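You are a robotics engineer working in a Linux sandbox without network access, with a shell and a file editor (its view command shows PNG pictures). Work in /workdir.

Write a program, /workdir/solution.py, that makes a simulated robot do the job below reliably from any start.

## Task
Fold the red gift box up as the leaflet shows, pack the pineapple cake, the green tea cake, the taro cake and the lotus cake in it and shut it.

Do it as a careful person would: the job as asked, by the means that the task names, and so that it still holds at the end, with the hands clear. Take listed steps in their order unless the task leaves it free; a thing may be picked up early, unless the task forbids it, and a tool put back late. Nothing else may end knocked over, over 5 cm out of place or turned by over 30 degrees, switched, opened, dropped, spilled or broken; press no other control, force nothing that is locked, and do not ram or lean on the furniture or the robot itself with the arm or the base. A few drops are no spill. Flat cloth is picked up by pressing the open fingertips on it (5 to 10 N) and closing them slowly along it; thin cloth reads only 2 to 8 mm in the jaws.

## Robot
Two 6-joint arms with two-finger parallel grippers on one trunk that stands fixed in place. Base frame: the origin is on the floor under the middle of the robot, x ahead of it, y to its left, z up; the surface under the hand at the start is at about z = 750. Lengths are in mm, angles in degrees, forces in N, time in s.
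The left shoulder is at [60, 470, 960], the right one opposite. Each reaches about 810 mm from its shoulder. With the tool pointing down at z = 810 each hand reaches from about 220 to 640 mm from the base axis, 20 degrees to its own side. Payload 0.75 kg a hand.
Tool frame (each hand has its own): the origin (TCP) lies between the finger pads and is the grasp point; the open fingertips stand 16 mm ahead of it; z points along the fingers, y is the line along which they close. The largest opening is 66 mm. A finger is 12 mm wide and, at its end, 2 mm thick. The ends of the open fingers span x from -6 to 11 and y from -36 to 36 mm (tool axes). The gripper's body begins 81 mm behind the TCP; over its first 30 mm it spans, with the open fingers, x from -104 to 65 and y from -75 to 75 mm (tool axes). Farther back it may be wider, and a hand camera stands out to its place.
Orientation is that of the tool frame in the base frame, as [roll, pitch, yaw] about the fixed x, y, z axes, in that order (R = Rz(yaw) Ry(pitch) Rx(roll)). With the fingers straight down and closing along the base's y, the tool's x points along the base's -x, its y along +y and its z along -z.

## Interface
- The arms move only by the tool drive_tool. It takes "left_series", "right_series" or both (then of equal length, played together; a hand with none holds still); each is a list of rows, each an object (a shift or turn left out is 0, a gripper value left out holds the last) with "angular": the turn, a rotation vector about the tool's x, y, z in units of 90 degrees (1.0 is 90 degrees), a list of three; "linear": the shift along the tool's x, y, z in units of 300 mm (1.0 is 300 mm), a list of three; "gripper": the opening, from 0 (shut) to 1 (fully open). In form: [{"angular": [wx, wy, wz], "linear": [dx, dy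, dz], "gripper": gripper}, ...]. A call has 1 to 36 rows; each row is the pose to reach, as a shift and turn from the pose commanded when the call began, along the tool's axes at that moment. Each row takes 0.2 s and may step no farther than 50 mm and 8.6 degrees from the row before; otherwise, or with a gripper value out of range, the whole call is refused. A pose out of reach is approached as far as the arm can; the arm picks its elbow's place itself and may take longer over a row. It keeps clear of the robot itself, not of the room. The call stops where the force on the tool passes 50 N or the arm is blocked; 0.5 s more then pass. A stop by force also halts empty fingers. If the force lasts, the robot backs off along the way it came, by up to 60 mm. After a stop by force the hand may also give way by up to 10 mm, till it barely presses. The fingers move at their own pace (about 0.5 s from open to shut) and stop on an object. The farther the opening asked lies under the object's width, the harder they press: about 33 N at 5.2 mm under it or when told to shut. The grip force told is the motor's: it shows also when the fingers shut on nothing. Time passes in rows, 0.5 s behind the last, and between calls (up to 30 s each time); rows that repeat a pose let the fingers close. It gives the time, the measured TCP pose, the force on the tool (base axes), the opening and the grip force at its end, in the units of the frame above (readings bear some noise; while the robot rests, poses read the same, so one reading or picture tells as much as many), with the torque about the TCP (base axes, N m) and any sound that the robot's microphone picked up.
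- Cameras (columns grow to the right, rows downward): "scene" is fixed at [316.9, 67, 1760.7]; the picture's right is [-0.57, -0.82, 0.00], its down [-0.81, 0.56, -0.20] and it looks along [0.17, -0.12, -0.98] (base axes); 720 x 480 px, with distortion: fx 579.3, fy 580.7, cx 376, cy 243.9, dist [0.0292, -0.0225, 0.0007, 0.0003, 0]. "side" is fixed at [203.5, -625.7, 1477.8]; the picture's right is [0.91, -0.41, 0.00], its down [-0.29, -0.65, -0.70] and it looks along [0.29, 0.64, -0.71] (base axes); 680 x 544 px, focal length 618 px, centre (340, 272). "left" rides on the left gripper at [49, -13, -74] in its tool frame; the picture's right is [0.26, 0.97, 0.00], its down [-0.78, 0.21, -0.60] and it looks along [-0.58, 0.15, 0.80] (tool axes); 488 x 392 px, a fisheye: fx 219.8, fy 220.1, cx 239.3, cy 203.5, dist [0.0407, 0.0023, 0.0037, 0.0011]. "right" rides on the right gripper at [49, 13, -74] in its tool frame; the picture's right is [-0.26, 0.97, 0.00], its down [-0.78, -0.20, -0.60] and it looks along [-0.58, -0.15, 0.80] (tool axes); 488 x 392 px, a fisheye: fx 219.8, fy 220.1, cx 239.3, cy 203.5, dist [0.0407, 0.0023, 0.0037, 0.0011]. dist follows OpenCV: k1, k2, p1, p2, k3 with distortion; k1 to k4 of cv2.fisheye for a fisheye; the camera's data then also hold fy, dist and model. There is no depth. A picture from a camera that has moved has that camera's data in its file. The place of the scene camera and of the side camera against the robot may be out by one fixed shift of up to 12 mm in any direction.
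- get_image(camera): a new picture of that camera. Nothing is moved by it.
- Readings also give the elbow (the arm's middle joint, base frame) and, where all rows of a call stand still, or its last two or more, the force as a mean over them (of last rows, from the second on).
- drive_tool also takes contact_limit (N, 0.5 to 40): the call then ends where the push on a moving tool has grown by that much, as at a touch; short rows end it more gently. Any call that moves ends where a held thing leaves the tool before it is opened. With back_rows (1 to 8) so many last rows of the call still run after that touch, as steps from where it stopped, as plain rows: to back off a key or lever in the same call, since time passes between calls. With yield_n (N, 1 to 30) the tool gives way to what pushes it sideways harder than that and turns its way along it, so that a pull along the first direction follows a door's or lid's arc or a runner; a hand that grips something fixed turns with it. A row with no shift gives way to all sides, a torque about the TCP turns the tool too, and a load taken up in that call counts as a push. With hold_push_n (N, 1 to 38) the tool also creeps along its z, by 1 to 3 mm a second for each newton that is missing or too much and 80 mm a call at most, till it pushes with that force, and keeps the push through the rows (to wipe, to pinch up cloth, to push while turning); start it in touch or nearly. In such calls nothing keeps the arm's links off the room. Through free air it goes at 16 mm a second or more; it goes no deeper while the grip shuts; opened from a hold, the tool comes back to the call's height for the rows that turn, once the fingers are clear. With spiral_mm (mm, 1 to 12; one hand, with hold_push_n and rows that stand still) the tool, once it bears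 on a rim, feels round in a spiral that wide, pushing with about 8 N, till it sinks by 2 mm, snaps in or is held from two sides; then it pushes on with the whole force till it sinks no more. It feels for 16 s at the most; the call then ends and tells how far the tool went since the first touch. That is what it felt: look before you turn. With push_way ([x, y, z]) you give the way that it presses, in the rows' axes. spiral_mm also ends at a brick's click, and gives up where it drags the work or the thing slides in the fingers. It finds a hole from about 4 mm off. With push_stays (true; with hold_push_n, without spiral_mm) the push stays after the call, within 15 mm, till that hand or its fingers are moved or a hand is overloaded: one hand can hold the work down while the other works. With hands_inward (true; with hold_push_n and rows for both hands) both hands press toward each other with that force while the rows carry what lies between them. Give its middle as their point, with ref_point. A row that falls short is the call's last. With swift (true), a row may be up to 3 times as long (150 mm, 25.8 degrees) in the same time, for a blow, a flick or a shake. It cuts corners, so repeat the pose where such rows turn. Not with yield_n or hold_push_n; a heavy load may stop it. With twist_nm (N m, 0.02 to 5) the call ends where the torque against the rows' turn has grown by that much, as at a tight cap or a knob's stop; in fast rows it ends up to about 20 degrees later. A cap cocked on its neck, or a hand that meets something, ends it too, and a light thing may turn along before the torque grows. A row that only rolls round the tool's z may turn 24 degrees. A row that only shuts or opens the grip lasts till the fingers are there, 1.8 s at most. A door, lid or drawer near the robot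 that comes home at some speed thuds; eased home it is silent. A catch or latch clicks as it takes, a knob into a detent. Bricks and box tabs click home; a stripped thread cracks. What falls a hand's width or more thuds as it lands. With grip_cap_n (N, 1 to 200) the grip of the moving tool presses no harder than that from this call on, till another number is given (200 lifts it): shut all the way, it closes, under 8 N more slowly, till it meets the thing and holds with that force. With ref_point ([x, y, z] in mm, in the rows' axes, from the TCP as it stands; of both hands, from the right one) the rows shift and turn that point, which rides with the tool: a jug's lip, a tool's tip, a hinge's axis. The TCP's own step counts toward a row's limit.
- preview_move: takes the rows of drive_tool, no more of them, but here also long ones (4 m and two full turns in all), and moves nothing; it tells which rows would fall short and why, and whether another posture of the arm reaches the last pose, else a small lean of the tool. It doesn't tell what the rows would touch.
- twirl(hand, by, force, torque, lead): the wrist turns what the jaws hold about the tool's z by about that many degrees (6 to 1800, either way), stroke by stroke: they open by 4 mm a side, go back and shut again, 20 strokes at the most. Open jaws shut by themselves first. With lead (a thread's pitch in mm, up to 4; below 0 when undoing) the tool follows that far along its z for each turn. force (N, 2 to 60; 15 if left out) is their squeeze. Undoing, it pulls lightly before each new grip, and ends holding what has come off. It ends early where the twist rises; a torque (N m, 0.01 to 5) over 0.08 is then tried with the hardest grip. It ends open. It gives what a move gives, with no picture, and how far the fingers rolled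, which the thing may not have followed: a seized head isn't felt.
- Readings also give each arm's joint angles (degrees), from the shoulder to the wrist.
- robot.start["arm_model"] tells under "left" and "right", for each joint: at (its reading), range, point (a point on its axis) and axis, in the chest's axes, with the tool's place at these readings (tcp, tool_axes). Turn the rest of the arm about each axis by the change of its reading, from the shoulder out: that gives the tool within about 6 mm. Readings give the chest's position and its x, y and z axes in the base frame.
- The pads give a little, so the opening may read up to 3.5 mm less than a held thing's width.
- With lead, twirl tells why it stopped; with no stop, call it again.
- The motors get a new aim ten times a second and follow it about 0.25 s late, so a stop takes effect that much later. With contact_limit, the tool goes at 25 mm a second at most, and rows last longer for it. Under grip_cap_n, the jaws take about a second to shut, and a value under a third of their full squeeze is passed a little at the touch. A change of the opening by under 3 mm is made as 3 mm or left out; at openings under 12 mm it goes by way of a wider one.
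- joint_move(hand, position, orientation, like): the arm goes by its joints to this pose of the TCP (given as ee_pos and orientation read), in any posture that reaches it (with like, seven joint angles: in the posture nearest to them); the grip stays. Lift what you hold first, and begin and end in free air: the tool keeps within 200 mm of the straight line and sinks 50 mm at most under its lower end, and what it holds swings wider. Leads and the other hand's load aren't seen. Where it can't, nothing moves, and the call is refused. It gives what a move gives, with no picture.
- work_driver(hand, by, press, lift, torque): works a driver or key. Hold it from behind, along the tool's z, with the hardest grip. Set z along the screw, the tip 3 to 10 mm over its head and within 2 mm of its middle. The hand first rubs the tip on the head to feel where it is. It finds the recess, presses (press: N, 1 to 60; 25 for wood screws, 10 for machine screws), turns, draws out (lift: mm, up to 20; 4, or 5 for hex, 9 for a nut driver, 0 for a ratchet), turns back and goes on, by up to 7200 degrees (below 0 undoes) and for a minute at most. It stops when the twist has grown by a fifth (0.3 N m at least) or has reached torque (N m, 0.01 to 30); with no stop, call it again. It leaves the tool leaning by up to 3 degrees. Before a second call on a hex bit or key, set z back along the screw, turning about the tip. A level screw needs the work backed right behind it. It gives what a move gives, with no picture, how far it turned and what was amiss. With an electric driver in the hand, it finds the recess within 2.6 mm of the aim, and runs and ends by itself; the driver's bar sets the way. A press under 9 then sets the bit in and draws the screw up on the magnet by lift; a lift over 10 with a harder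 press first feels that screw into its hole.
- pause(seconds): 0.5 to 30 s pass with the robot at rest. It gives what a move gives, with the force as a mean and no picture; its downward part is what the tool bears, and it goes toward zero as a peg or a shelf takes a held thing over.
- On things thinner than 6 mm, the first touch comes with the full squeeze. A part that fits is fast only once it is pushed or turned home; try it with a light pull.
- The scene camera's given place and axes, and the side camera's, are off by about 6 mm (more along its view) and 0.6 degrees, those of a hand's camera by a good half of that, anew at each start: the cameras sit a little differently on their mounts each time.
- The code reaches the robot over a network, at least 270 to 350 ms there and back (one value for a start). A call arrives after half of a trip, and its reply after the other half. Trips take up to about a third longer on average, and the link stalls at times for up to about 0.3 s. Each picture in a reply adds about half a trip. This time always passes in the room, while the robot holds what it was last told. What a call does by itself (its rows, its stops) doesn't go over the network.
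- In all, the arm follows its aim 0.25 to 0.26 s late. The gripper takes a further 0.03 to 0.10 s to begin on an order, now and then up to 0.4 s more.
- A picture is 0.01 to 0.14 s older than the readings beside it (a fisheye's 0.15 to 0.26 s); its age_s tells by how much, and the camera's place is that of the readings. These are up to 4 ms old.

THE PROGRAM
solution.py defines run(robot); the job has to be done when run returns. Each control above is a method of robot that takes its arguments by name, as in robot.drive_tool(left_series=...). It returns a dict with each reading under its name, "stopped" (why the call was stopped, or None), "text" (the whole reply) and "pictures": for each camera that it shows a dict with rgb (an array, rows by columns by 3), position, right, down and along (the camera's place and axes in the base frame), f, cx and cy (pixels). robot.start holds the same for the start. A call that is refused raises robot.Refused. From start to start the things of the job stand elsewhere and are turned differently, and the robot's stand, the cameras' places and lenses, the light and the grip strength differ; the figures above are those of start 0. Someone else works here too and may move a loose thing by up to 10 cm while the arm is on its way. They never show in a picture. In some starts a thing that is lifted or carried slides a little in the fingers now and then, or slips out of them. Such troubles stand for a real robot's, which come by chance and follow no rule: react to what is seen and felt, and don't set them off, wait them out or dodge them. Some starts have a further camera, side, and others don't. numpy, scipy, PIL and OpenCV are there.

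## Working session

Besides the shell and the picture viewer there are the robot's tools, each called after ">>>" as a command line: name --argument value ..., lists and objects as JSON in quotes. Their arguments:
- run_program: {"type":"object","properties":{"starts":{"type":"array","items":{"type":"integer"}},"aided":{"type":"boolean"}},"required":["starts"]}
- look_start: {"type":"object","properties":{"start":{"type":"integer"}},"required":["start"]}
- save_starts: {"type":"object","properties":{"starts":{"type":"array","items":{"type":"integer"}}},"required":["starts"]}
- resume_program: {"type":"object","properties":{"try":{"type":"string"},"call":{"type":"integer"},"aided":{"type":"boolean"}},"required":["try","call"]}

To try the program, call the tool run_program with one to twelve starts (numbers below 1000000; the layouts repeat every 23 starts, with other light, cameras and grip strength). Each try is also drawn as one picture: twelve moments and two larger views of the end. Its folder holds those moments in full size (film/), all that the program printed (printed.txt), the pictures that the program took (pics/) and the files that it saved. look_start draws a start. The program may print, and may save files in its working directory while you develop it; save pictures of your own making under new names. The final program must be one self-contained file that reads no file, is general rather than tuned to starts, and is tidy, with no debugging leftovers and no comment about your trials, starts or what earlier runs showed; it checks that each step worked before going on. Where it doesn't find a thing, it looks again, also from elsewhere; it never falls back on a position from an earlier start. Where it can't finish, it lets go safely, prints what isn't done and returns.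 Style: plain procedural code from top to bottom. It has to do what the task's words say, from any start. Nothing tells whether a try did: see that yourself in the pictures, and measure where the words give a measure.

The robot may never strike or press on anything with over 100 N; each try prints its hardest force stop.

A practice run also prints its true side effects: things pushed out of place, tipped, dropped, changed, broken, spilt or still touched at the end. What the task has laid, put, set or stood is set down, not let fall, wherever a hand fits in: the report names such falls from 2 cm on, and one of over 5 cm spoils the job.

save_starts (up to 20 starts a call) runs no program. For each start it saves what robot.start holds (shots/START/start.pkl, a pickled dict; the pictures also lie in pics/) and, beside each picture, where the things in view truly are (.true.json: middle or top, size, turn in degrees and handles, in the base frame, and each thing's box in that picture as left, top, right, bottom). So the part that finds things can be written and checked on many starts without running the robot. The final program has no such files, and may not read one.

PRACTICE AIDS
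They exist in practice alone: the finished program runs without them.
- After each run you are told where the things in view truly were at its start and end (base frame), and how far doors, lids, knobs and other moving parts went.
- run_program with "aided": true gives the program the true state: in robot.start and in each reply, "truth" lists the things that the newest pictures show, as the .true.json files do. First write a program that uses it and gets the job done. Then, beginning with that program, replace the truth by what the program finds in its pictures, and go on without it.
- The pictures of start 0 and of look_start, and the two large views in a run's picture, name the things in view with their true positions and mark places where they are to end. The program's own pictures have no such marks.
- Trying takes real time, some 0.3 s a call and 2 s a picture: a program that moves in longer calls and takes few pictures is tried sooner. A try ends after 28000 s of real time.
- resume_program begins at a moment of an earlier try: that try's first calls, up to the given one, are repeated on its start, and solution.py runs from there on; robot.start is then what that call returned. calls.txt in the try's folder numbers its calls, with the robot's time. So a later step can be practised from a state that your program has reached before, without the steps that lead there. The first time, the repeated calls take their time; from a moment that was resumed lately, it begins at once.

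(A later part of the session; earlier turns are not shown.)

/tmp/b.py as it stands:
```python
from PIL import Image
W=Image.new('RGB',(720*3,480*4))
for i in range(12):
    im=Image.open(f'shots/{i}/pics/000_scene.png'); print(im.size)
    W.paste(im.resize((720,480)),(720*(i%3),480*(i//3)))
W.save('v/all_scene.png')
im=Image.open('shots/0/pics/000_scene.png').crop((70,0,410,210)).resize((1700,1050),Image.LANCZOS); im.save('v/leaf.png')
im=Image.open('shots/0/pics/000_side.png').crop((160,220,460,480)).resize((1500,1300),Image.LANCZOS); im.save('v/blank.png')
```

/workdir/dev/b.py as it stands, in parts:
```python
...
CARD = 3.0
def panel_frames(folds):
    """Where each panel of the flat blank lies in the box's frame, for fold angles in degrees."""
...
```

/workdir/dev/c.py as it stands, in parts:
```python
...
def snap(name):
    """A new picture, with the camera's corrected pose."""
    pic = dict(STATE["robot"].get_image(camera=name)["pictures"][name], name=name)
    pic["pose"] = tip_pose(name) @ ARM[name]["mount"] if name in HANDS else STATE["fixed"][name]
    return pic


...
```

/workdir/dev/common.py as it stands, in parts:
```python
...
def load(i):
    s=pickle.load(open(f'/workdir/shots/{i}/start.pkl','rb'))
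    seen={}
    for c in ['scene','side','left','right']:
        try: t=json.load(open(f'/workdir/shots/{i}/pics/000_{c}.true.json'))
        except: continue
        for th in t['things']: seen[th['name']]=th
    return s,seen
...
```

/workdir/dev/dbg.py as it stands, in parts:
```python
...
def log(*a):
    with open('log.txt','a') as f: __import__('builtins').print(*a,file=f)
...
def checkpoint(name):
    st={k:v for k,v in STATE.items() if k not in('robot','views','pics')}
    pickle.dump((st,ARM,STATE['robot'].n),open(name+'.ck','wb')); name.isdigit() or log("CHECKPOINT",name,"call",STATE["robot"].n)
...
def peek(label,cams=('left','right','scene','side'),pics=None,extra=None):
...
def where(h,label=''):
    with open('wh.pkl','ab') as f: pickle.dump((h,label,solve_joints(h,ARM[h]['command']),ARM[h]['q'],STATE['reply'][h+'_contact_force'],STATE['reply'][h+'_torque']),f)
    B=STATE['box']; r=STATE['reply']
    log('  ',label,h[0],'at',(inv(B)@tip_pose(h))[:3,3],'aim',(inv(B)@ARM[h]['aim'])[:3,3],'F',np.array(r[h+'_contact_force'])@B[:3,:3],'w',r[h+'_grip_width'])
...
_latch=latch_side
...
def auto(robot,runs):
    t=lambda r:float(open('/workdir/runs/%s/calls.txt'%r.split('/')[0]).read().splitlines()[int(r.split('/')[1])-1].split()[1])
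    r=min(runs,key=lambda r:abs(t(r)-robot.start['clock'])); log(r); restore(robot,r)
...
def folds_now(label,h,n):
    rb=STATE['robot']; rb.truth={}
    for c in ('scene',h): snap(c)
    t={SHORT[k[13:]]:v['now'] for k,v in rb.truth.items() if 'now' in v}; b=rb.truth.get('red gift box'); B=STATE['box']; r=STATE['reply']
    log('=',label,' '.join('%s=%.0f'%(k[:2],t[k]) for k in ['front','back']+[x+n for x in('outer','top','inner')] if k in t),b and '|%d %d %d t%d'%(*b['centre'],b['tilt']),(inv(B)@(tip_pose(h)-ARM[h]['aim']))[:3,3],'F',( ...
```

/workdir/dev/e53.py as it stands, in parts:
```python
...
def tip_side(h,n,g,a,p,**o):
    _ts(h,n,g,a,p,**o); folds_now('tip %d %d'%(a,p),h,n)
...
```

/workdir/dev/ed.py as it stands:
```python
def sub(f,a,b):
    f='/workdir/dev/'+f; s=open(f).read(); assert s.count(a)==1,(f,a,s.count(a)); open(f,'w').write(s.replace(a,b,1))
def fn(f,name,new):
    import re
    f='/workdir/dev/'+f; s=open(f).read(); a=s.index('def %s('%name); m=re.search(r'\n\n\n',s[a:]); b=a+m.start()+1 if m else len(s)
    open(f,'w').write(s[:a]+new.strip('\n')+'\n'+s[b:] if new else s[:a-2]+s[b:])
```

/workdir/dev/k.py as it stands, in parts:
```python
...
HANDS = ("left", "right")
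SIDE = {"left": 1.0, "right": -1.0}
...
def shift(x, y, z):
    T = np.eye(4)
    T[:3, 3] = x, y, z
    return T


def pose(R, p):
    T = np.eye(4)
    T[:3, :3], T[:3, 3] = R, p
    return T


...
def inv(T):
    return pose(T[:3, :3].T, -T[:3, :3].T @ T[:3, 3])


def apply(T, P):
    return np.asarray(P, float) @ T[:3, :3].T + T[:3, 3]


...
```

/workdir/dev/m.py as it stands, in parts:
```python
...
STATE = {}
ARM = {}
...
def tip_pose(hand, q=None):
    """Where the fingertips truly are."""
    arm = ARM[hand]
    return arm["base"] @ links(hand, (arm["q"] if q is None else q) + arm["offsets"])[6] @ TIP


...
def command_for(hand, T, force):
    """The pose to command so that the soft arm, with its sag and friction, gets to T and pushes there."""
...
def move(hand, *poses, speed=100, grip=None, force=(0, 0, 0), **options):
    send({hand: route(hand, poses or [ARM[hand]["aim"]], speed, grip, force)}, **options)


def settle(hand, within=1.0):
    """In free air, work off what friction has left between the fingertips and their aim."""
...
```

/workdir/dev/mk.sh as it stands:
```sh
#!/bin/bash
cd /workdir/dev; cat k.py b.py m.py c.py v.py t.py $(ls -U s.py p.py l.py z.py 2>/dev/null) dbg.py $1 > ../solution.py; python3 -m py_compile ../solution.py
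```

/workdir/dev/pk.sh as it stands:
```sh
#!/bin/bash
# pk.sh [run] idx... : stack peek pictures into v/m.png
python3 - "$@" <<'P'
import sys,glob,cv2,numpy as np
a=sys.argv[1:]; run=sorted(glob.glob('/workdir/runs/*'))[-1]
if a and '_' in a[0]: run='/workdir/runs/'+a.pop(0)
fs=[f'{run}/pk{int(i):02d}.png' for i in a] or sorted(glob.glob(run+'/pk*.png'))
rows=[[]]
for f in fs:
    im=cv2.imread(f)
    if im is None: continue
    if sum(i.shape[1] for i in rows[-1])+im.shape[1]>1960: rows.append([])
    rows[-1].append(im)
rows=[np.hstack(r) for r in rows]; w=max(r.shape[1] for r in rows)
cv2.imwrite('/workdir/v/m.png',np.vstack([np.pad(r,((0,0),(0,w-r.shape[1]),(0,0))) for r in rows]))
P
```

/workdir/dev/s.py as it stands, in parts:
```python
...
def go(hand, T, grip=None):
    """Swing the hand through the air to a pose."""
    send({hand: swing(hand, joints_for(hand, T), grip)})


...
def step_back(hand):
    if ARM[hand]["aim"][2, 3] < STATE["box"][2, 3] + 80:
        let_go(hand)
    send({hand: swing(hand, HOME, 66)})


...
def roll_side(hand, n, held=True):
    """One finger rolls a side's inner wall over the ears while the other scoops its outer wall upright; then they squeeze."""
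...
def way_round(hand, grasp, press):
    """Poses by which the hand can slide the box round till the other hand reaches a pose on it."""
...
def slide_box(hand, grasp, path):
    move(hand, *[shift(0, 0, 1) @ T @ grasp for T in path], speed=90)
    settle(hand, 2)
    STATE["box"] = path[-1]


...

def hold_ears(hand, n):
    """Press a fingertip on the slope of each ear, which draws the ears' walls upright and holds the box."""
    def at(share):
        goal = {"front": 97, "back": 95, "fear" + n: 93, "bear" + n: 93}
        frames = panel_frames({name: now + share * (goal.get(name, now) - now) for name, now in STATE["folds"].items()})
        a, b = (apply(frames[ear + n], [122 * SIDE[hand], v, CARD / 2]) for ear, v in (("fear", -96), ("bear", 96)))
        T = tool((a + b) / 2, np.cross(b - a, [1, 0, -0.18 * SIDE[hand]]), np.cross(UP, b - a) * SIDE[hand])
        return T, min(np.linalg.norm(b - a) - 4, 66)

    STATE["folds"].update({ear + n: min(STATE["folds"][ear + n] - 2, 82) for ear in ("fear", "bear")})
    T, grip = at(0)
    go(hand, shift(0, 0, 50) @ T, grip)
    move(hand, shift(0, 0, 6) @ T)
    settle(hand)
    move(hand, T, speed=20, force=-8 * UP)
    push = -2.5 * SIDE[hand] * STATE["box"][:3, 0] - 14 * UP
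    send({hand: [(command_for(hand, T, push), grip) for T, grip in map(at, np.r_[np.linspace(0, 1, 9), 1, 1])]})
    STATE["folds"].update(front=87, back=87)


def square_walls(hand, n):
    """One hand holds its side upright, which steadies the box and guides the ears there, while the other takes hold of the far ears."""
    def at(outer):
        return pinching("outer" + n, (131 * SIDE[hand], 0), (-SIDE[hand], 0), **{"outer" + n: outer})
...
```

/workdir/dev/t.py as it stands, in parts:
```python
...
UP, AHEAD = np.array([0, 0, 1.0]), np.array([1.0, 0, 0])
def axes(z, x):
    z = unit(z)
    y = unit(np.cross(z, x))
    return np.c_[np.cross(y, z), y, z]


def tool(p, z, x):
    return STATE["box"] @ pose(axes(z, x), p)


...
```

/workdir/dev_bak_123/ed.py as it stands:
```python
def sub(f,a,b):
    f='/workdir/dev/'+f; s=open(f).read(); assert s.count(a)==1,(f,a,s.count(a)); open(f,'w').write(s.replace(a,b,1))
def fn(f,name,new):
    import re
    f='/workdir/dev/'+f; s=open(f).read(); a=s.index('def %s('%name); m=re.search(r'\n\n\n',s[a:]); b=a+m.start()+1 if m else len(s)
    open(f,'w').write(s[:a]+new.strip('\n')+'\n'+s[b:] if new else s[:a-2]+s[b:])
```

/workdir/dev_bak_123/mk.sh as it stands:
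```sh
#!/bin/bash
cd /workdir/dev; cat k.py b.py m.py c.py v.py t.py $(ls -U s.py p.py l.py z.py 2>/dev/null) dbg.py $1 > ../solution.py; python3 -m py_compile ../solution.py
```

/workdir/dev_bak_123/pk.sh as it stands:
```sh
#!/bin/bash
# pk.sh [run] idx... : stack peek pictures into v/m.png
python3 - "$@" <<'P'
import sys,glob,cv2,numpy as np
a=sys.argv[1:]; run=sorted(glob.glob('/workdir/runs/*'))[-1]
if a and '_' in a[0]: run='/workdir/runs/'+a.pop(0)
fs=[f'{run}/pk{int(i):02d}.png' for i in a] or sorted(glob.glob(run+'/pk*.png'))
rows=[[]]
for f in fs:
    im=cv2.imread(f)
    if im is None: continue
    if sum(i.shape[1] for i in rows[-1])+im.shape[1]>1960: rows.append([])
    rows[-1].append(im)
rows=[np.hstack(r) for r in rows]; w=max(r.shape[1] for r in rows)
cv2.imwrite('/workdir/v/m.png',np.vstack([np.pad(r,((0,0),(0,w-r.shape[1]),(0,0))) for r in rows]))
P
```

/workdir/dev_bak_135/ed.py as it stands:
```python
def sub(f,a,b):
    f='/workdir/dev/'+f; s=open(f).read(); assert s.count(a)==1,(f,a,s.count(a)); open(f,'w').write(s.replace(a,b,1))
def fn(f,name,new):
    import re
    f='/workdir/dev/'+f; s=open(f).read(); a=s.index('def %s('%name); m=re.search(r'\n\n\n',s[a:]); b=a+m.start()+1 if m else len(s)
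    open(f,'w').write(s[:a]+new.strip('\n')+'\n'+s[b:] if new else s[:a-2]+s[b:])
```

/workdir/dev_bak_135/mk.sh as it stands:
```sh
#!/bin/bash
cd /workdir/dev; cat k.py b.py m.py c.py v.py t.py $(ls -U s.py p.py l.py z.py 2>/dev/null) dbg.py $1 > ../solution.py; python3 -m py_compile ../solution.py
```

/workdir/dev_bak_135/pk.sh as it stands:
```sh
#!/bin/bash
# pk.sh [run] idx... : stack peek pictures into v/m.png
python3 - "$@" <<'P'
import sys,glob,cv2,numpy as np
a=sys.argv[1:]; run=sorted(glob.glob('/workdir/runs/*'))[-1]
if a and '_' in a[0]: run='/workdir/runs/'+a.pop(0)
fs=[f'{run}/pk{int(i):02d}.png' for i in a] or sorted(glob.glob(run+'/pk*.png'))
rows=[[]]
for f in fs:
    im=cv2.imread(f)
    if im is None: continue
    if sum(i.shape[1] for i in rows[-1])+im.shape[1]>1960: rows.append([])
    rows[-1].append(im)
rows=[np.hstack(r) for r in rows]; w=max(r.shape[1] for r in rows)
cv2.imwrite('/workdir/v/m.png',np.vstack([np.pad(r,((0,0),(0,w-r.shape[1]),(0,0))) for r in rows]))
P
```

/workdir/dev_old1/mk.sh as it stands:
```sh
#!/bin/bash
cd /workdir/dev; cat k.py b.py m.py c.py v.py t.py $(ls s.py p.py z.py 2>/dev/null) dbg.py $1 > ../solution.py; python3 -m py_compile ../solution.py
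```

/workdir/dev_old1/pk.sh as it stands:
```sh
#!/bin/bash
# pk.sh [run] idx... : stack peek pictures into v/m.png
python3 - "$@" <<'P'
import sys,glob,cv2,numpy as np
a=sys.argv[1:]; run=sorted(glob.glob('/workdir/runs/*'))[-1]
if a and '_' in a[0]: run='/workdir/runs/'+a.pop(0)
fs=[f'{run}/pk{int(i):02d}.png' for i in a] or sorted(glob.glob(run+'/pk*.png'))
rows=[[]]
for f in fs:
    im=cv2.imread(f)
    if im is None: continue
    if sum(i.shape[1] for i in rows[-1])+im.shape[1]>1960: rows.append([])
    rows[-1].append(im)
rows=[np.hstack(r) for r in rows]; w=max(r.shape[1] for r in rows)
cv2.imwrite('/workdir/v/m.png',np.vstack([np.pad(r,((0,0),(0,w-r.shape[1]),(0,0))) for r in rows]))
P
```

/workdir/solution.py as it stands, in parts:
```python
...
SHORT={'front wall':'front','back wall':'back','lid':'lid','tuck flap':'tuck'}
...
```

```bash
cd /workdir/dev; cat > e54.py <<'E'
def main(robot):
    auto(robot,RUNS); STATE['heard']=[]
    hand,n,presser='left','+','right'
    rep=lambda s:folds_now(s,hand,n)
    grasp = inv(STATE["box"]) @ ARM[hand]["aim"]
    grasp[::2, 3] = 85 * SIDE[hand], (tip_pose(hand) - STATE["box"])[2, 3]
    tip_side(hand,n,grasp,0,0); step_back(presser)
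    press = pose(axes([-0.79 * SIDE[hand], 0.43, -0.43], -UP), [82 * SIDE[hand], -37, 67]) @ shift(0, 0, 10)
    path = way_round(hand, grasp, press)
    slide_box(hand, grasp, path)
    tip_side(hand, n, grasp, 13, 6)
    T = STATE["box"] @ press
    aside = shift(0, 60 * SIDE[presser], 10) @ T @ shift(0, 0, -25)
    go(presser, aside, 0)
    move(presser, shift(0, 0, 10) @ T)
    settle(presser)
    STATE['x']=(grasp,T,aside,path); checkpoint('%d'%STATE['robot'].n); log('ck',STATE['robot'].n)
    move(presser, T, speed=25, force=-15 * UP)
    move(presser, T, speed=25, force=-28 * UP); rep('28')
    for g in (14,17,20):
        move(hand,grip=g); rep('open %d'%g)
    move(hand,grip=0,grip_cap_n=6); rep('cap6')
    move(hand,grip=0,grip_cap_n=200); rep('shut')
RUNS= ['146_start1029/259']
E
./mk.sh e54.py && echo built
```

```text
built
```

>>> resume_program --try "146_start1029" --call 259 --aided true

```text
start 1029: the program ran to its end; ended at 618 s after 29 calls; force stops 0; side effects: gift box right side is still touched; gift box right inner is still touched; gift box right roll is still touched; picture: runs/159_start1029/film.png
truly, at the start (base frame, mm): red gift box middle [398.0, -68.0, 746.0], turned -11.0 degrees; pineapple cake middle [503.0, 246.0, 756.0], turned 95.0 degrees; red gift box inside top [399.0, -64.0, 748.0], turned -11.0 degrees; green tea cake middle [463.0, 370.0, 756.0], turned -115.0 degrees; taro cake middle [356.0, -219.0, 756.0], turned -178.0 degrees; lotus cake middle [415.0, -295.0, 756.0], turned 73.0 degrees; red gift box front wall middle [384.0, -146.0, 746.0], turned to 0.0 degrees (shut 90.0, open 0.0); red gift box left front ear middle [277.0, -126.0, 746.0], turned to -0.0 degrees (shut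 90.0, open 0.0); red gift box right front ear middle [490.0, -165.0, 746.0], turned to -0.0 degrees (shut 90.0, open 0.0); red gift box left lid wing middle [333.0, 108.0, 746.0], turned to 0.0 degrees (shut 90.0, open 0.0); red gift box left outer wall middle [285.0, -47.0, 746.0], turned to -0.0 degrees (shut 90.0, open 0.0); red gift box lid middle [427.0, 89.0, 746.0], turned to -0.0 degrees (shut 90.0, open 0.0); red gift box right outer wall middle [511.0, -89.0, 746.0], turned to -0.0 degrees (shut 90.0, open 0.0); red gift box tuck flap middle [441.0, 163.0, 746.0], turned to -0.0 degrees (shut 90.0, open 0.0); red gift box left back ear middle [306.0, 30.0, 746.0], turned to 0.0 degrees (shut 90.0, open 0.0); red gift box left wall top middle [256.0, -41.0, 746.0], turned to 0.0 degrees (shut 90.0, open 0.0)
truly, at the end (base frame, mm): red gift box middle [366.0, 46.0, 746.0], turned -32.0 degrees; pineapple cake middle [348.0, 330.0, 756.0], turned 94.0 degrees; red gift box inside top [368.0, 49.0, 748.0], turned -32.0 degrees; green tea cake middle [463.0, 370.0, 756.0], turned -115.0 degrees; taro cake middle [337.0, -377.0, 756.0], turned -178.0 degrees; lotus cake middle [415.0, -295.0, 756.0], turned 73.0 degrees; red gift box right back ear middle [454.0, 27.0, 771.0], turned to 89.9 degrees (shut 90.0, open 0.0); red gift box right inner wall middle [435.0, 3.0, 773.0], turned to 86.1 degrees (shut 90.0, open 0.0); red gift box right outer wall middle [441.0, -1.0, 773.0], turned to 90.5 degrees (shut 90.0, open 0.0); red gift box right wall top middle [437.0, 1.0, 799.0], turned to 94.4 degrees (shut 90.0, open 0.0); red gift box right front ear middle [422.0, -25.0, 771.0], turned to 89.9 degrees (shut 90.0, open 0.0); red gift box back wall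 middle [394.0, 92.0, 773.0], turned to 90.3 degrees (shut 90.0, open 0.0); red gift box right lid wing middle [497.0, 74.0, 836.0], turned to 1.1 degrees (shut 90.0, open 0.0); red gift box front wall middle [337.0, 0.0, 772.0], turned to 90.1 degrees (shut 90.0, open 0.0); red gift box lid middle [415.0, 124.0, 835.0], turned to -47.7 degrees (shut 90.0, open 0.0); red gift box left back ear middle [308.0, 118.0, 771.0], turned to 83.6 degrees (shut 90.0, open 0.0)
truly, parts that move: red gift box front wall turns from 90 (shut) to 0 (open) degrees: 0 at the start, 0 to 91.6 on the way, 90.1 at the end; red gift box left front ear turns from 90 (shut) to 0 (open) degrees: -0 at the start, -0 to 98.8 on the way, 80.1 at the end; red gift box right front ear turns from 90 (shut) to 0 (open) degrees: -0 at the start, -0 to 89.9 on the way, 89.9 at the end; red gift box left lid wing turns from 90 (shut) to 0 (open) degrees: 0 at the start, 0 to 0 on the way, 0 at the end; red gift box left outer wall turns from 90 (shut) to 0 (open) degrees: -0 at the start, -0 to 1 on the way, 1 at the end; red gift box lid turns from 90 (shut) to 0 (open) degrees: -0 at the start, -47.8 to -0 on the way, -47.7 at the end; red gift box right outer wall turns from 90 (shut) to 0 (open) degrees: -0 at the start, -0 to 90.5 on the way, 90.5 at the end; red gift box tuck flap turns from 90 (shut) to 0 (open) degrees: -0 at the start, -1.4 to -0 on the way, -1.4 at the end
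```

```bash
cd /workdir/dev && cat > ll.sh <<'E'
#!/bin/bash
cat $(ls -d /workdir/runs/* | tail -1)/log.txt | grep -v "held thing left\|CHECKP" | cut -c1-${1:-150}
E
chmod +x ll.sh; ./ll.sh
```

```text
146_start1029/259
ck 269
= 28 fr=91 ba=91 ou=90 to=77 in=103 |363 45 746 t0 [-4.8  1.3  0.1] F [ 4. -1. -4.] w 11.9
   ! 274 heard: click, click
= open 14 fr=90 ba=90 ou=90 to=95 in=86 |365 46 746 t0 [-2.2  0.3  1. ] F [ 3. -1.  0.] w 14.2
= open 17 fr=90 ba=90 ou=90 to=95 in=85 |365 46 746 t0 [-1.3 -0.4  1. ] F [ 4. -1. -2.] w 17.3
= open 20 fr=90 ba=90 ou=90 to=95 in=85 |365 46 746 t0 [-0.9 -0.7  2.1] F [-1.  1. -2.] w 20.3
= cap6 fr=90 ba=90 ou=90 to=95 in=86 |366 46 746 t0 [-1.7 -0.4  2. ] F [-1.  0.  1.] w 13.3
= shut fr=90 ba=90 ou=90 to=94 in=86 |366 46 746 t0 [-2.  -0.3  2.1] F [ 1.  0. -0.] w 12.2
```

```bash
cd /workdir/dev; PYTHONPATH=. python3 - <<'E'
from ed import *
sub('e54.py','''    tip_side(hand,n,grasp,0,0); step_back(presser)
''','''    for a,p in ((8, 10), (-3, 0), (8, 14), (14, 15), (19, 16), (23, 16)): tip_side(hand,n,grasp,a,p)
    rep('rocked')
    tip_side(hand,n,grasp,0,0); step_back(presser)
''')
sub('e54.py','''    for g in (14,17,20):
        move(hand,grip=g); rep('open %d'%g)
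    move(hand,grip=0,grip_cap_n=6); rep('cap6')
    move(hand,grip=0,grip_cap_n=200); rep('shut')
''','''    for g in (14,17,20):
        if not STATE['heard']: move(hand,grip=g); rep('open %d'%g)
    if not STATE['heard']: move(hand,grip=0,grip_cap_n=6); rep('cap6')
    if not STATE['heard']: move(hand,grip=0,grip_cap_n=200); rep('shut')
''')
E
ls ../runs/146_start1022 ../runs/146_start1027| grep '^2[3-9].\.ck' | tr '\n' ' '; grep -h "^>> [0-9]* work_side" ../runs/146_start1027/log.txt | tr '\n' ' '; ./mk.sh e54.py && echo built
```

```text
235.ck 251.ck 267.ck 241.ck 257.ck 276.ck 292.ck >> 257 work_side left + >> 276 work_side left + >> 292 work_side left + >> 360 work_side left + >> 426 work_side left + >> 489 work_side left + >> 546 work_side right - >> 565 work_side right - >> 577 work_side right - built
```

>>> resume_program --try "146_start1029" --call 259 --aided true

```text
start 1029: the program ran to its end; ended at 632 s after 38 calls; force stops 0; side effects: gift box right side is still touched; gift box right inner is still touched; gift box right roll is still touched; picture: runs/160_start1029/film.png
truly, at the start (base frame, mm): red gift box middle [398.0, -68.0, 746.0], turned -11.0 degrees; pineapple cake middle [503.0, 246.0, 756.0], turned 95.0 degrees; red gift box inside top [399.0, -64.0, 748.0], turned -11.0 degrees; green tea cake middle [463.0, 370.0, 756.0], turned -115.0 degrees; taro cake middle [356.0, -219.0, 756.0], turned -178.0 degrees; lotus cake middle [415.0, -295.0, 756.0], turned 73.0 degrees; red gift box front wall middle [384.0, -146.0, 746.0], turned to 0.0 degrees (shut 90.0, open 0.0); red gift box left front ear middle [277.0, -126.0, 746.0], turned to -0.0 degrees (shut 90.0, open 0.0); red gift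 box right front ear middle [490.0, -165.0, 746.0], turned to -0.0 degrees (shut 90.0, open 0.0); red gift box left lid wing middle [333.0, 108.0, 746.0], turned to 0.0 degrees (shut 90.0, open 0.0); red gift box left outer wall middle [285.0, -47.0, 746.0], turned to -0.0 degrees (shut 90.0, open 0.0); red gift box lid middle [427.0, 89.0, 746.0], turned to -0.0 degrees (shut 90.0, open 0.0); red gift box right outer wall middle [511.0, -89.0, 746.0], turned to -0.0 degrees (shut 90.0, open 0.0); red gift box tuck flap middle [441.0, 163.0, 746.0], turned to -0.0 degrees (shut 90.0, open 0.0); red gift box left back ear middle [306.0, 30.0, 746.0], turned to 0.0 degrees (shut 90.0, open 0.0); red gift box left wall top middle [256.0, -41.0, 746.0], turned to 0.0 degrees (shut 90.0, open 0.0)
truly, at the end (base frame, mm): red gift box middle [367.0, 49.0, 746.0], turned -33.0 degrees; pineapple cake middle [348.0, 330.0, 756.0], turned 94.0 degrees; red gift box inside top [369.0, 52.0, 748.0], turned -33.0 degrees; green tea cake middle [463.0, 370.0, 756.0], turned -115.0 degrees; taro cake middle [337.0, -377.0, 756.0], turned -178.0 degrees; lotus cake middle [415.0, -295.0, 756.0], turned 73.0 degrees; red gift box right inner wall middle [435.0, 4.0, 775.0], turned to 111.0 degrees (shut 90.0, open 0.0); red gift box right outer wall middle [441.0, 0.0, 773.0], turned to 90.0 degrees (shut 90.0, open 0.0); red gift box right wall top middle [438.0, 2.0, 800.0], turned to 69.1 degrees (shut 90.0, open 0.0); red gift box back wall middle [396.0, 93.0, 773.0], turned to 91.6 degrees (shut 90.0, open 0.0); red gift box right lid wing middle [497.0, 72.0, 837.0], turned to 1.1 degrees (shut 90.0, open 0.0); red gift box front wall middle [338.0, 5.0, 772.0], turned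 to 91.6 degrees (shut 90.0, open 0.0); red gift box lid middle [417.0, 124.0, 836.0], turned to -47.6 degrees (shut 90.0, open 0.0); red gift box left back ear middle [310.0, 122.0, 771.0], turned to 83.6 degrees (shut 90.0, open 0.0); red gift box left front ear middle [276.0, 73.0, 771.0], turned to 80.1 degrees (shut 90.0, open 0.0); red gift box tuck flap middle [447.0, 170.0, 887.0], turned to -1.4 degrees (shut 90.0, open 0.0)
truly, parts that move: red gift box front wall turns from 90 (shut) to 0 (open) degrees: 0 at the start, 0 to 91.7 on the way, 91.6 at the end; red gift box left front ear turns from 90 (shut) to 0 (open) degrees: -0 at the start, -0 to 98.8 on the way, 80.1 at the end; red gift box right front ear turns from 90 (shut) to 0 (open) degrees: -0 at the start, -0 to -0 on the way, -0 at the end; red gift box left lid wing turns from 90 (shut) to 0 (open) degrees: 0 at the start, 0 to 0 on the way, 0 at the end; red gift box left outer wall turns from 90 (shut) to 0 (open) degrees: -0 at the start, -0 to 1 on the way, 1 at the end; red gift box lid turns from 90 (shut) to 0 (open) degrees: -0 at the start, -47.7 to -0 on the way, -47.6 at the end; red gift box right outer wall turns from 90 (shut) to 0 (open) degrees: -0 at the start, -0 to 90.5 on the way, 90 at the end; red gift box tuck flap turns from 90 (shut) to 0 (open) degrees: -0 at the start, -1.4 to -0 on the way, -1.4 at the end
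```

```bash
cd /workdir/dev && ./ll.sh
```

```text
146_start1029/259
= rocked ba=92 ou=90 to=64 in=116 |408 -9 746 t0 [-4.6  2.5 -0.2] F [ 8.  7. 16.] w 18.7
ck 278
= 28 fr=92 ba=92 ou=90 to=66 in=114 |362 47 746 t0 [-6.6  2.  -1.1] F [ 2. -1. -6.] w 11.9
= open 14 fr=92 ba=92 ou=90 to=69 in=111 |365 48 746 t0 [-3.5 -0.2  2.1] F [-3.  1. -1.] w 14.2
= open 17 fr=92 ba=92 ou=90 to=70 in=108 |365 48 746 t0 [-2.7 -0.5  2.7] F [-4.  1. -2.] w 17.6
= open 20 fr=92 ba=92 ou=90 to=71 in=107 |365 48 746 t0 [-1.3 -0.6  3.2] F [ 2. -1. -2.] w 21.1
= cap6 fr=92 ba=92 ou=90 to=71 in=107 |367 49 746 t0 [-2.1 -0.7  3.3] F [-2.  2. -0.] w 15.5
= shut fr=92 ba=92 ou=90 to=69 in=111 |367 49 746 t0 [-1.7 -0.5  3.5] F [ 7. -2.  3.] w 12.2
```

```bash
cd /workdir/dev; cat > e55.py <<'E'
_ts=tip_side
def tip_side(h,n,g,a,p,**o):
    _ts(h,n,g,a,p,**o)
    if a in(14,-3): folds_now('tip %d %d'%(a,p),h,n)
def press_fold(*a): raise KeyError
_s1=send
def send(c,**o):
    f=[x.name for x in traceback.extract_stack()]
    if f[-2]=='hold_ears':
        where('right'); peek('he',('right','scene'))
        _s1({h:r[:5] for h,r in c.items()},**o); where('right'); peek('he',('right','scene'))
        _s1({h:r[5:] for h,r in c.items()},**o); where('right'); peek('he',('right','scene'))
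        return
    if f[-3:-1]==['roll_side','move']:
        where('right'); peek('rolled',('right','scene'))
        move('right',grip=ARM['right']['grip']+4,force=ARM['right']['force']*0.7)
        where('right'); peek('eased',('right','scene'))
    _s1(c,**o)
def main(robot):
    auto(robot,RUNS); STATE['heard']=[]; log({k:round(v) for k,v in STATE['folds'].items() if abs(v)>3})
    if SQ: square_walls('left','+')
    roll_side('left','+',SQ); folds_now('roll','left','+'); where('right')
    try: _latch('left','+')
    except KeyError: pass
SQ=True
RUNS= ['146_start1022/251','146_start1029/241','146_start1027/292']
E
./mk.sh e55.py && echo built
```

```text
built
```

>>> resume_program --try "146_start1022" --call 251 --aided true

```text
start 1022: the program ran to its end; ended at 610 s after 43 calls; force stops 0; side effects: gift box right side is still touched; gift box right inner is still touched; picture: runs/161_start1022/film.png
truly, at the start (base frame, mm): red gift box middle [355.0, -42.0, 751.0], turned -85.0 degrees; pineapple cake middle [434.0, 206.0, 761.0], turned -139.0 degrees; red gift box inside top [359.0, -42.0, 753.0], turned -85.0 degrees; green tea cake middle [305.0, 324.0, 761.0], turned 130.0 degrees; taro cake middle [466.0, -296.0, 761.0], turned -160.0 degrees; lotus cake middle [537.0, -450.0, 761.0], turned -170.0 degrees; red gift box right wall top middle [367.0, -187.0, 751.0], turned to 0.0 degrees (shut 90.0, open 0.0); red gift box right outer wall middle [364.0, -157.0, 751.0], turned to -0.0 degrees (shut 90.0, open 0.0); red gift box right inner wall middle [369.0, -216.0, 751.0], turned to 0.0 degrees (shut 90.0, open 0.0); red gift box right back ear middle [443.0, -144.0, 751.0], turned to 0.0 degrees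 (shut 90.0, open 0.0); red gift box right front ear middle [285.0, -157.0, 751.0], turned to -0.0 degrees (shut 90.0, open 0.0); red gift box back wall middle [436.0, -36.0, 751.0], turned to -0.0 degrees (shut 90.0, open 0.0); red gift box right lid wing middle [523.0, -125.0, 751.0], turned to 0.0 degrees (shut 90.0, open 0.0); red gift box front wall middle [275.0, -49.0, 751.0], turned to 0.0 degrees (shut 90.0, open 0.0); red gift box left front ear middle [268.0, 59.0, 751.0], turned to -0.0 degrees (shut 90.0, open 0.0); red gift box left wall top middle [344.0, 102.0, 751.0], turned to 0.0 degrees (shut 90.0, open 0.0)
truly, at the end (base frame, mm): red gift box middle [402.0, -3.0, 752.0], turned 90.0 degrees; pineapple cake middle [425.0, 329.0, 761.0], turned -139.0 degrees; red gift box inside top [398.0, -3.0, 754.0], turned 90.0 degrees; green tea cake middle [305.0, 324.0, 761.0], turned 130.0 degrees; taro cake middle [466.0, -296.0, 761.0], turned -160.0 degrees; lotus cake middle [537.0, -450.0, 761.0], turned -170.0 degrees; red gift box right inner wall middle [402.0, 79.0, 782.0], turned to 120.5 degrees (shut 90.0, open 0.0); red gift box right back ear middle [372.0, 82.0, 776.0], turned to 89.9 degrees (shut 90.0, open 0.0); red gift box right outer wall middle [402.0, 85.0, 779.0], turned to 90.5 degrees (shut 90.0, open 0.0); red gift box right wall top middle [402.0, 82.0, 807.0], turned to 58.9 degrees (shut 90.0, open 0.0); red gift box right front ear middle [436.0, 82.0, 780.0], turned to 90.0 degrees (shut 90.0, open 0.0); red gift box right lid wing middle [311.0, 94.0, 842.0], turned to 1.1 degrees (shut 90.0, open 0.0); red gift box back wall middle [348.0, -2.0, 779.0], turned to 91.7 degrees (shut 90.0, open 0.0); red gift box front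 wall middle [459.0, -3.0, 778.0], turned to 81.8 degrees (shut 90.0, open 0.0); red gift box lid middle [312.0, -2.0, 842.0], turned to -47.5 degrees (shut 90.0, open 0.0); red gift box left back ear middle [371.0, -91.0, 777.0], turned to 82.0 degrees (shut 90.0, open 0.0)
truly, parts that move: red gift box right wall top turns from 90 (shut) to 0 (open) degrees: 0 at the start, -7.5 to 66.7 on the way, 58.9 at the end; red gift box right outer wall turns from 90 (shut) to 0 (open) degrees: -0 at the start, -0 to 90.5 on the way, 90.5 at the end; red gift box right inner wall turns from 90 (shut) to 0 (open) degrees: 0 at the start, 0 to 123.9 on the way, 120.5 at the end; red gift box right back ear turns from 90 (shut) to 0 (open) degrees: 0 at the start, 0 to 89.9 on the way, 89.9 at the end; red gift box right front ear turns from 90 (shut) to 0 (open) degrees: -0 at the start, -0 to 90 on the way, 90 at the end; red gift box back wall turns from 90 (shut) to 0 (open) degrees: -0 at the start, -0 to 92.7 on the way, 91.7 at the end; red gift box right lid wing turns from 90 (shut) to 0 (open) degrees: 0 at the start, 0 to 1.1 on the way, 1.1 at the end; red gift box front wall turns from 90 (shut) to 0 (open) degrees: 0 at the start, 0 to 81.8 on the way, 81.8 at the end
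```

```bash
cd /workdir/dev && ./ll.sh; ./pk.sh 0 1 2 4
```

```text
146_start1022/251
{'front': 74, 'back': 70, 'lid': -46, 'tuck': -3, 'outer+': 44, 'inner+': 27, 'fear+': 85, 'bear+': 91, 'fear-': 81, 'bear-': 87}
    r at [-92.4   0.9  53.9] aim [-83.1   0.7  39.4] F [-1.6 -0.1 12.3] w 60.1
#0 he: bear+=89 bear-=81 fear+=89 fear-=79 front=72 inner+=14 outer+=89 top+=-5 | box 403 -6 751 90 t0
    r at [-87.2   0.3  48.1] aim [-83.1   0.7  39.4] F [-4.5  2.6 15.1] w 37.8
#1 he: bear-=90 fear-=88 | box 403 -6 751 90 t0
    r at [-83.1   1.2  43.6] aim [-83.1   0.7  39.4] F [-8.3  5.5 19. ] w 22.1
#2 he: fear-=80 | box 404 -3 751 90 t0
    r at [-80.3   2.   44.1] aim [-83.1   0.7  39.4] F [-2.2  0.9 17.1] w 21.8
#3 rolled: back=92 bear-=95 inner+=123 top+=47 | box 404 -4 751 90 t0
    r at [-80.    1.2  44.1] aim [-83.1   0.7  39.4] F [-2.3  2.1 14.4] w 25.9
#4 eased: top+=49 | box 403 -4 751 89 t0
= roll ou=90 to=57 in=122 |404 -6 751 t0 [-1.2 -3.1  5.8] F [5. 4. 8.] w 8.1
    r at [-80.    1.1  44.1] aim [-83.1   0.7  39.4] F [-3.   1.1 12.3] w 25.9
= tip -3 0 ou=90 to=58 in=121 |401 -3 751 t0 [ 0.1  2.  -0.2] F [-8. -7. -4.] w 8.2
= tip 14 15 ba=92 ou=90 to=67 in=113 |402 -4 751 t0 [-0.7 -1.3 -0.5] F [ 8.  5. 13.] w 12.3
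```

View /workdir/v/m.png

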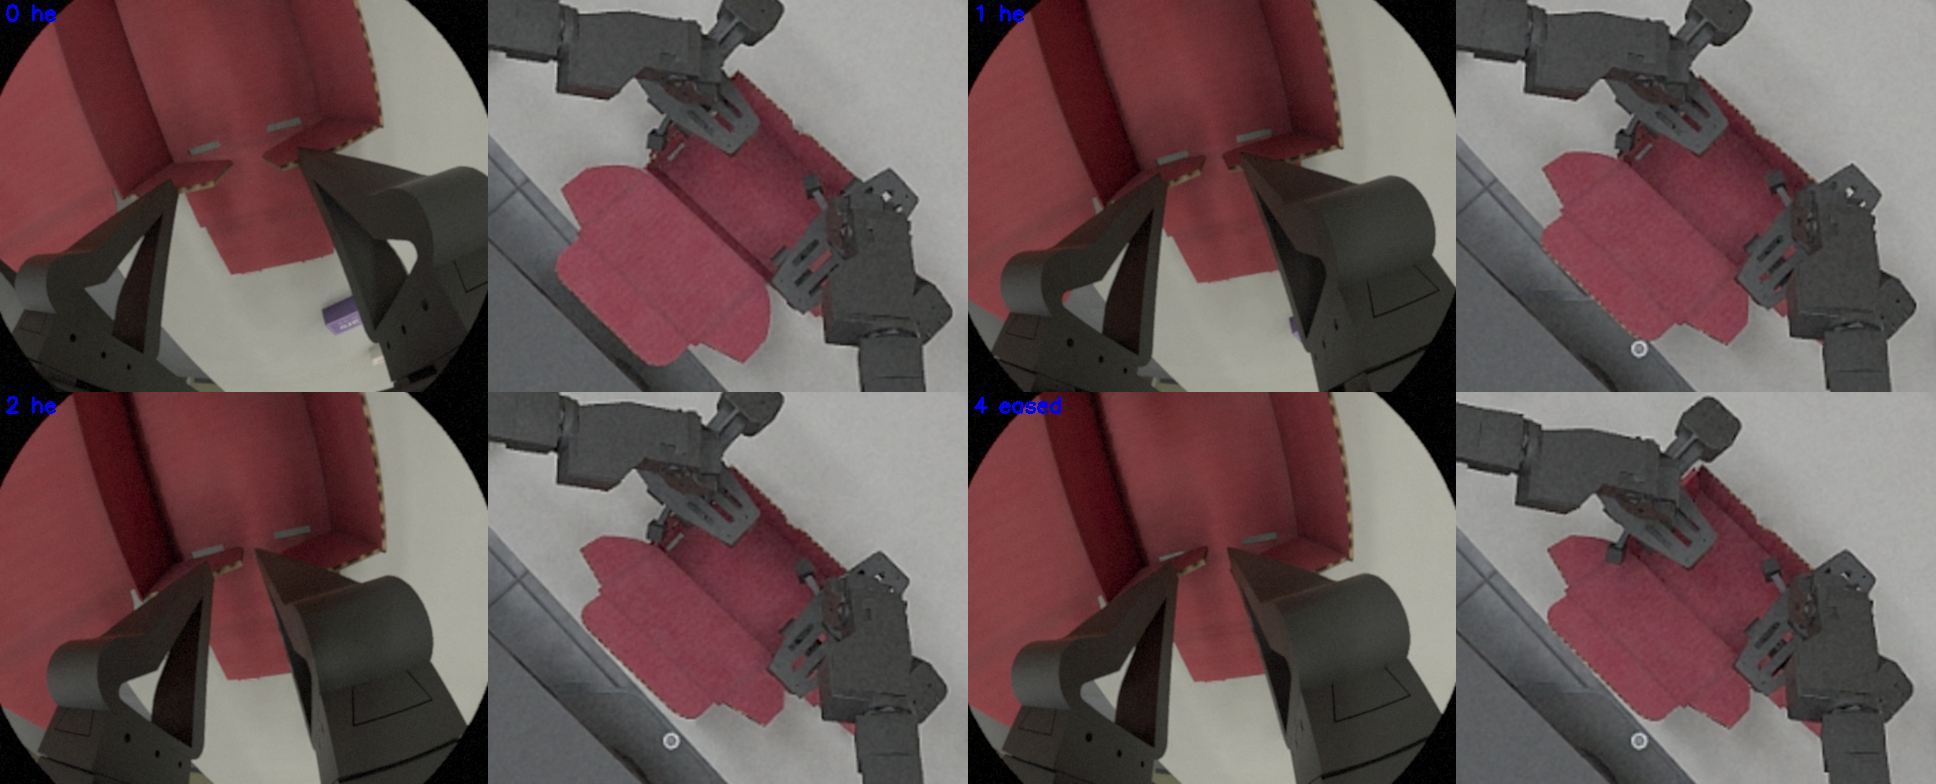

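```bash
cd /workdir/dev; cat > an48.py <<'E'
import sys,glob,pickle; sys.path.insert(0,'/workdir')
from solution import *
import builtins
print=builtins.print
for d in sorted(glob.glob('/workdir/runs/1[0-4]*')):
    last={}
    for f in sorted(glob.glob(d+'/pk*.pkl')):
        try: pics,T,st,_,ex=pickle.load(open(f,'rb'))
        except: continue
        tr={SHORT[n[13:]]:t['now'] for n,t in T.items() if 'now' in t}
        F=st['folds']
        if F.get('fear-',0)>70: last.update(tr)
        if ex and F['fear-']>70 and 30<F['outer+']<60 and tr:
            b=T.get('red gift box')
            print(d[14:],' '.join('%s %s/%.0f'%(k,last.get(k),F[k]) for k in('front','back','fear-','bear-','top+','inner+')),b and (st['box'][:3,3]-b['centre']).round())
            break
E
python3 an48.py
```

```text
109_start14 front None/74 back None/70 fear- 79.6/82 bear- 83.9/91 top+ -0.5/0 inner+ 27.0/28 [ 5. -2. -3.]
109_start17 front None/77 back None/70 fear- 79.3/81 bear- 83.0/89 top+ 0.2/0 inner+ 27.4/29 [-1.  6. -1.]
109_start4 front None/75 back None/70 fear- 79.4/83 bear- 84.0/89 top+ -0.3/0 inner+ 26.4/27 [-0.  1. -1.]
109_start7 front None/73 back None/69 fear- 79.0/80 bear- 82.0/85 top+ 0.0/0 inner+ 28.3/29 [ 0.  0. -2.]
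110_start11 front None/76 back None/69 fear- 78.6/83 bear- 83.5/90 top+ 0.1/0 inner+ 27.9/29 [ 3. -1.  0.]
110_start19 front None/69 back None/67 fear- 79.1/82 bear- 81.9/84 top+ 6.9/0 inner+ 19.1/28 [-1. -1. -1.]
110_start21 front None/74 back None/69 fear- 78.1/78 bear- 83.3/87 top+ 0.5/0 inner+ 27.7/30 [ 1. -3. -1.]
110_start22 front None/72 back None/68 fear- 78.9/82 bear- 82.3/88 top+ -0.1/0 inner+ 27.9/29 [-2. -3.  0.]
110_start5 front None/75 back None/69 fear- 78.4/81 bear- 82.5/87 top+ -0.0/0 inner+ 28.1/29 [ 1. -2. -1.]
110_start6 front None/76 back None/70 fear- 79.4/83 bear- 83.2/92 top+ 0.3/0 inner+ 27.5/30 [ 4. -2. -2.]
127_start1006 front None/74 back None/69 fear- 78.1/81 bear- 83.0/94 top+ 0.1/0 inner+ 26.8/30 [-1.  6. -1.]
127_start1007 front None/73 back None/69 fear- 78.0/80 bear- 82.6/90 top+ 0.1/0 inner+ 26.9/26 [ 1.  2. -1.]
127_start1008 front None/73 back None/69 fear- 78.3/76 bear- 83.8/89 top+ 0.1/0 inner+ 26.9/29 [-1. -3. -1.]
127_start1009 front None/71 back None/69 fear- 78.7/82 bear- 82.3/90 top+ 0.1/0 inner+ 27.0/28 [ 1. -3. -0.]
127_start1010 front None/73 back None/67 fear- 78.4/82 bear- 83.8/91 top+ 0.2/0 inner+ 27.0/31 [ 1. -3. -1.]
127_start1011 front None/72 back None/69 fear- 78.3/82 bear- 81.1/87 top+ 1.4/0 inner+ 29.9/32 [-1. -4. -0.]
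127_start1013 front None/72 back None/69 fear- 78.8/82 bear- 82.8/90 top+ 12.8/0 inner+ 14.9/27 [ 2.  0. -1.]
140_start1003 front 87.9/80 back 91.6/76 fear- 80.1/82 bear- 84.8/86 top+ 41.0/35 inner+ 71.9/81 [ 4. -2. -2.]
146_start1018 front None/69 back None/63 fear- 79.3/81 bear- 83.1/89 top+ 10.5/0 inner+ 8.1/18 [ 5. -3. -2.]
146_start1022 front None/74 back None/70 fear- 79.3/81 bear- 81.9/87 top+ -0.0/0 inner+ 27.5/27 [ 6.  3. -1.]
146_start1023 front None/75 back None/69 fear- 77.7/84 bear- 83.9/91 top+ -0.2/0 inner+ 26.5/23 [ 4. -1. -0.]
146_start1024 front None/72 back None/70 fear- 77.9/82 bear- 83.1/91 top+ 0.0/0 inner+ 26.8/29 [ 1.  1. -1.]
146_start1025 front None/74 back None/69 fear- 79.0/82 bear- 83.1/89 top+ -0.3/0 inner+ 27.3/31 [-2. -1. -1.]
146_start1026 front None/71 back None/67 fear- 78.8/82 bear- 82.0/88 top+ 5.9/0 inner+ 21.7/28 [ 5. -2. -2.]
146_start1027 front None/75 back None/69 fear- 78.8/82 bear- 83.6/87 top+ -0.3/0 inner+ 27.8/28 [ 1.  5. -2.]
146_start1028 front None/74 back None/68 fear- 79.1/82 bear- 81.4/86 top+ 0.3/0 inner+ 24.9/25 [ 2.  4. -2.]
146_start1029 front None/73 back None/69 fear- 80.1/83 bear- 83.6/88 top+ 16.2/0 inner+ 9.6/25 [-2.  6. -1.]
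146_start2019 front None/77 back None/70 fear- 79.5/81 bear- 82.6/87 top+ 0.2/0 inner+ 26.9/27 [ 0.  2. -1.]
```

```bash
cd /workdir/dev; cp s.py s_v3.py; PYTHONPATH=. python3 - <<'E'
from ed import *
fn('s.py','hold_ears','''def hold_ears(hand, n):
    """Press a fingertip on the slope of each ear, which holds the box. Closing draws the ears' walls in till the ears meet
    the floor; opening a little then sets the walls just short of upright, clear of the side wall's ends."""
    def at(share):
        goal = {"front": 96, "back": 96, "fear" + n: 93, "bear" + n: 93}
        frames = panel_frames({name: now + share * (goal.get(name, now) - now) for name, now in folds.items()})
        a, b = (apply(frames[ear + n], [121 * SIDE[hand], v, CARD / 2]) for ear, v in (("fear", -96.6), ("bear", 96.6)))
        T = tool((a + b) / 2, np.cross(b - a, [1, 0, -0.18 * SIDE[hand]]), np.cross(UP, b - a) * SIDE[hand])
        return T, min(np.linalg.norm(b - a) - 4, 66)

    folds = STATE["folds"]
    folds.update({ear + n: min(folds[ear + n] - 2, 82) for ear in ("fear", "bear")})
    folds["front"] = folds["back"] = (folds["front"] + folds["back"]) / 2
    T, grip = at(0)
    go(hand, shift(0, 0, 50) @ T, grip)
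    move(hand, shift(0, 0, 6) @ T)
    settle(hand)
    move(hand, T, speed=20, force=-8 * UP)
    push = -2.5 * SIDE[hand] * STATE["box"][:3, 0] - 14 * UP
    shares = np.r_[np.linspace(0, 1, 9), 1, 1, 1, 3 * [1 - 6 / (96 - folds["back"])]]
    send({hand: [(command_for(hand, T, push), grip) for T, grip in map(at, shares)]})
    folds.update(front=87, back=87)
''')
sub('dbg.py',"for c in ('scene',h): snap(c)","for c in ('scene',)+HANDS: snap(c)")
E
cat > e55.py <<'E'
_ts=tip_side
def tip_side(h,n,g,a,p,**o):
    _ts(h,n,g,a,p,**o)
    if a in(14,-3,23): folds_now('tip %d %d'%(a,p),h,n)
def press_fold(*a): raise KeyError
_he=hold_ears
def hold_ears(h,n):
    _he(h,n); folds_now('held',h,'+'); peek('held',('right',))
def main(robot):
    auto(robot,RUNS); STATE['heard']=[]
    if SQ: square_walls('left','+')
    roll_side('left','+',SQ); folds_now('roll','left','+'); where('right'); peek('roll',('right',))
    try: _latch('left','+')
    except KeyError: pass
SQ=True
RUNS= ['146_start1022/251','146_start1029/241','146_start1027/292']
E
./mk.sh e55.py && echo built
```

```text
built
```

>>> resume_program --try "146_start1022" --call 251 --aided true

```text
start 1022: the program ran to its end; ended at 608 s after 42 calls; force stops 0; side effects: gift box right side is still touched; gift box right inner is still touched; picture: runs/162_start1022/film.png
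truly, at the start (base frame, mm): red gift box middle [355.0, -42.0, 751.0], turned -85.0 degrees; pineapple cake middle [434.0, 206.0, 761.0], turned -139.0 degrees; red gift box inside top [359.0, -42.0, 753.0], turned -85.0 degrees; green tea cake middle [305.0, 324.0, 761.0], turned 130.0 degrees; taro cake middle [466.0, -296.0, 761.0], turned -160.0 degrees; lotus cake middle [537.0, -450.0, 761.0], turned -170.0 degrees; red gift box right wall top middle [367.0, -187.0, 751.0], turned to 0.0 degrees (shut 90.0, open 0.0); red gift box right outer wall middle [364.0, -157.0, 751.0], turned to -0.0 degrees (shut 90.0, open 0.0); red gift box right inner wall middle [369.0, -216.0, 751.0], turned to 0.0 degrees (shut 90.0, open 0.0); red gift box right back ear middle [443.0, -144.0, 751.0], turned to 0.0 degrees (shut 90.0, open 0.0); red gift box right front ear middle [285.0, -157.0, 751.0], turned to -0.0 degrees (shut 90.0, open 0.0); red gift box back wall middle [436.0, -36.0, 751.0], turned to -0.0 degrees (shut 90.0, open 0.0); red gift box right lid wing middle [523.0, -125.0, 751.0], turned to 0.0 degrees (shut 90.0, open 0.0); red gift box front wall middle [275.0, -49.0, 751.0], turned to 0.0 degrees (shut 90.0, open 0.0); red gift box left front ear middle [268.0, 59.0, 751.0], turned to -0.0 degrees (shut 90.0, open 0.0); red gift box left wall top middle [344.0, 102.0, 751.0], turned to 0.0 degrees (shut 90.0, open 0.0)
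truly, at the end (base frame, mm): red gift box middle [405.0, -1.0, 752.0], turned 90.0 degrees; pineapple cake middle [425.0, 329.0, 761.0], turned -139.0 degrees; red gift box inside top [401.0, -1.0, 753.0], turned 90.0 degrees; green tea cake middle [305.0, 324.0, 761.0], turned 130.0 degrees; taro cake middle [466.0, -296.0, 761.0], turned -160.0 degrees; lotus cake middle [537.0, -450.0, 761.0], turned -170.0 degrees; red gift box right back ear middle [371.0, 84.0, 780.0], turned to 89.9 degrees (shut 90.0, open 0.0); red gift box right inner wall middle [405.0, 81.0, 782.0], turned to 120.2 degrees (shut 90.0, open 0.0); red gift box right outer wall middle [405.0, 87.0, 778.0], turned to 90.5 degrees (shut 90.0, open 0.0); red gift box right wall top middle [405.0, 84.0, 807.0], turned to 59.3 degrees (shut 90.0, open 0.0); red gift box right front ear middle [439.0, 84.0, 780.0], turned to 89.9 degrees (shut 90.0, open 0.0); red gift box back wall middle [348.0, -1.0, 778.0], turned to 82.6 degrees (shut 90.0, open 0.0); red gift box right lid wing middle [300.0, 95.0, 835.0], turned to 1.1 degrees (shut 90.0, open 0.0); red gift box front wall middle [463.0, -1.0, 778.0], turned to 82.5 degrees (shut 90.0, open 0.0); red gift box lid middle [301.0, -1.0, 834.0], turned to -47.6 degrees (shut 90.0, open 0.0); red gift box left back ear middle [369.0, -96.0, 780.0], turned to 63.7 degrees (shut 90.0, open 0.0)
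truly, parts that move: red gift box right wall top turns from 90 (shut) to 0 (open) degrees: 0 at the start, -7.3 to 76.5 on the way, 59.3 at the end; red gift box right outer wall turns from 90 (shut) to 0 (open) degrees: -0 at the start, -0 to 90.5 on the way, 90.5 at the end; red gift box right inner wall turns from 90 (shut) to 0 (open) degrees: 0 at the start, 0 to 121.3 on the way, 120.2 at the end; red gift box right back ear turns from 90 (shut) to 0 (open) degrees: 0 at the start, 0 to 90 on the way, 89.9 at the end; red gift box right front ear turns from 90 (shut) to 0 (open) degrees: -0 at the start, -0 to 90 on the way, 89.9 at the end; red gift box back wall turns from 90 (shut) to 0 (open) degrees: -0 at the start, -0 to 88.5 on the way, 82.6 at the end; red gift box right lid wing turns from 90 (shut) to 0 (open) degrees: 0 at the start, 0 to 1.1 on the way, 1.1 at the end; red gift box front wall turns from 90 (shut) to 0 (open) degrees: 0 at the start, 0 to 83.4 on the way, 82.5 at the end
```

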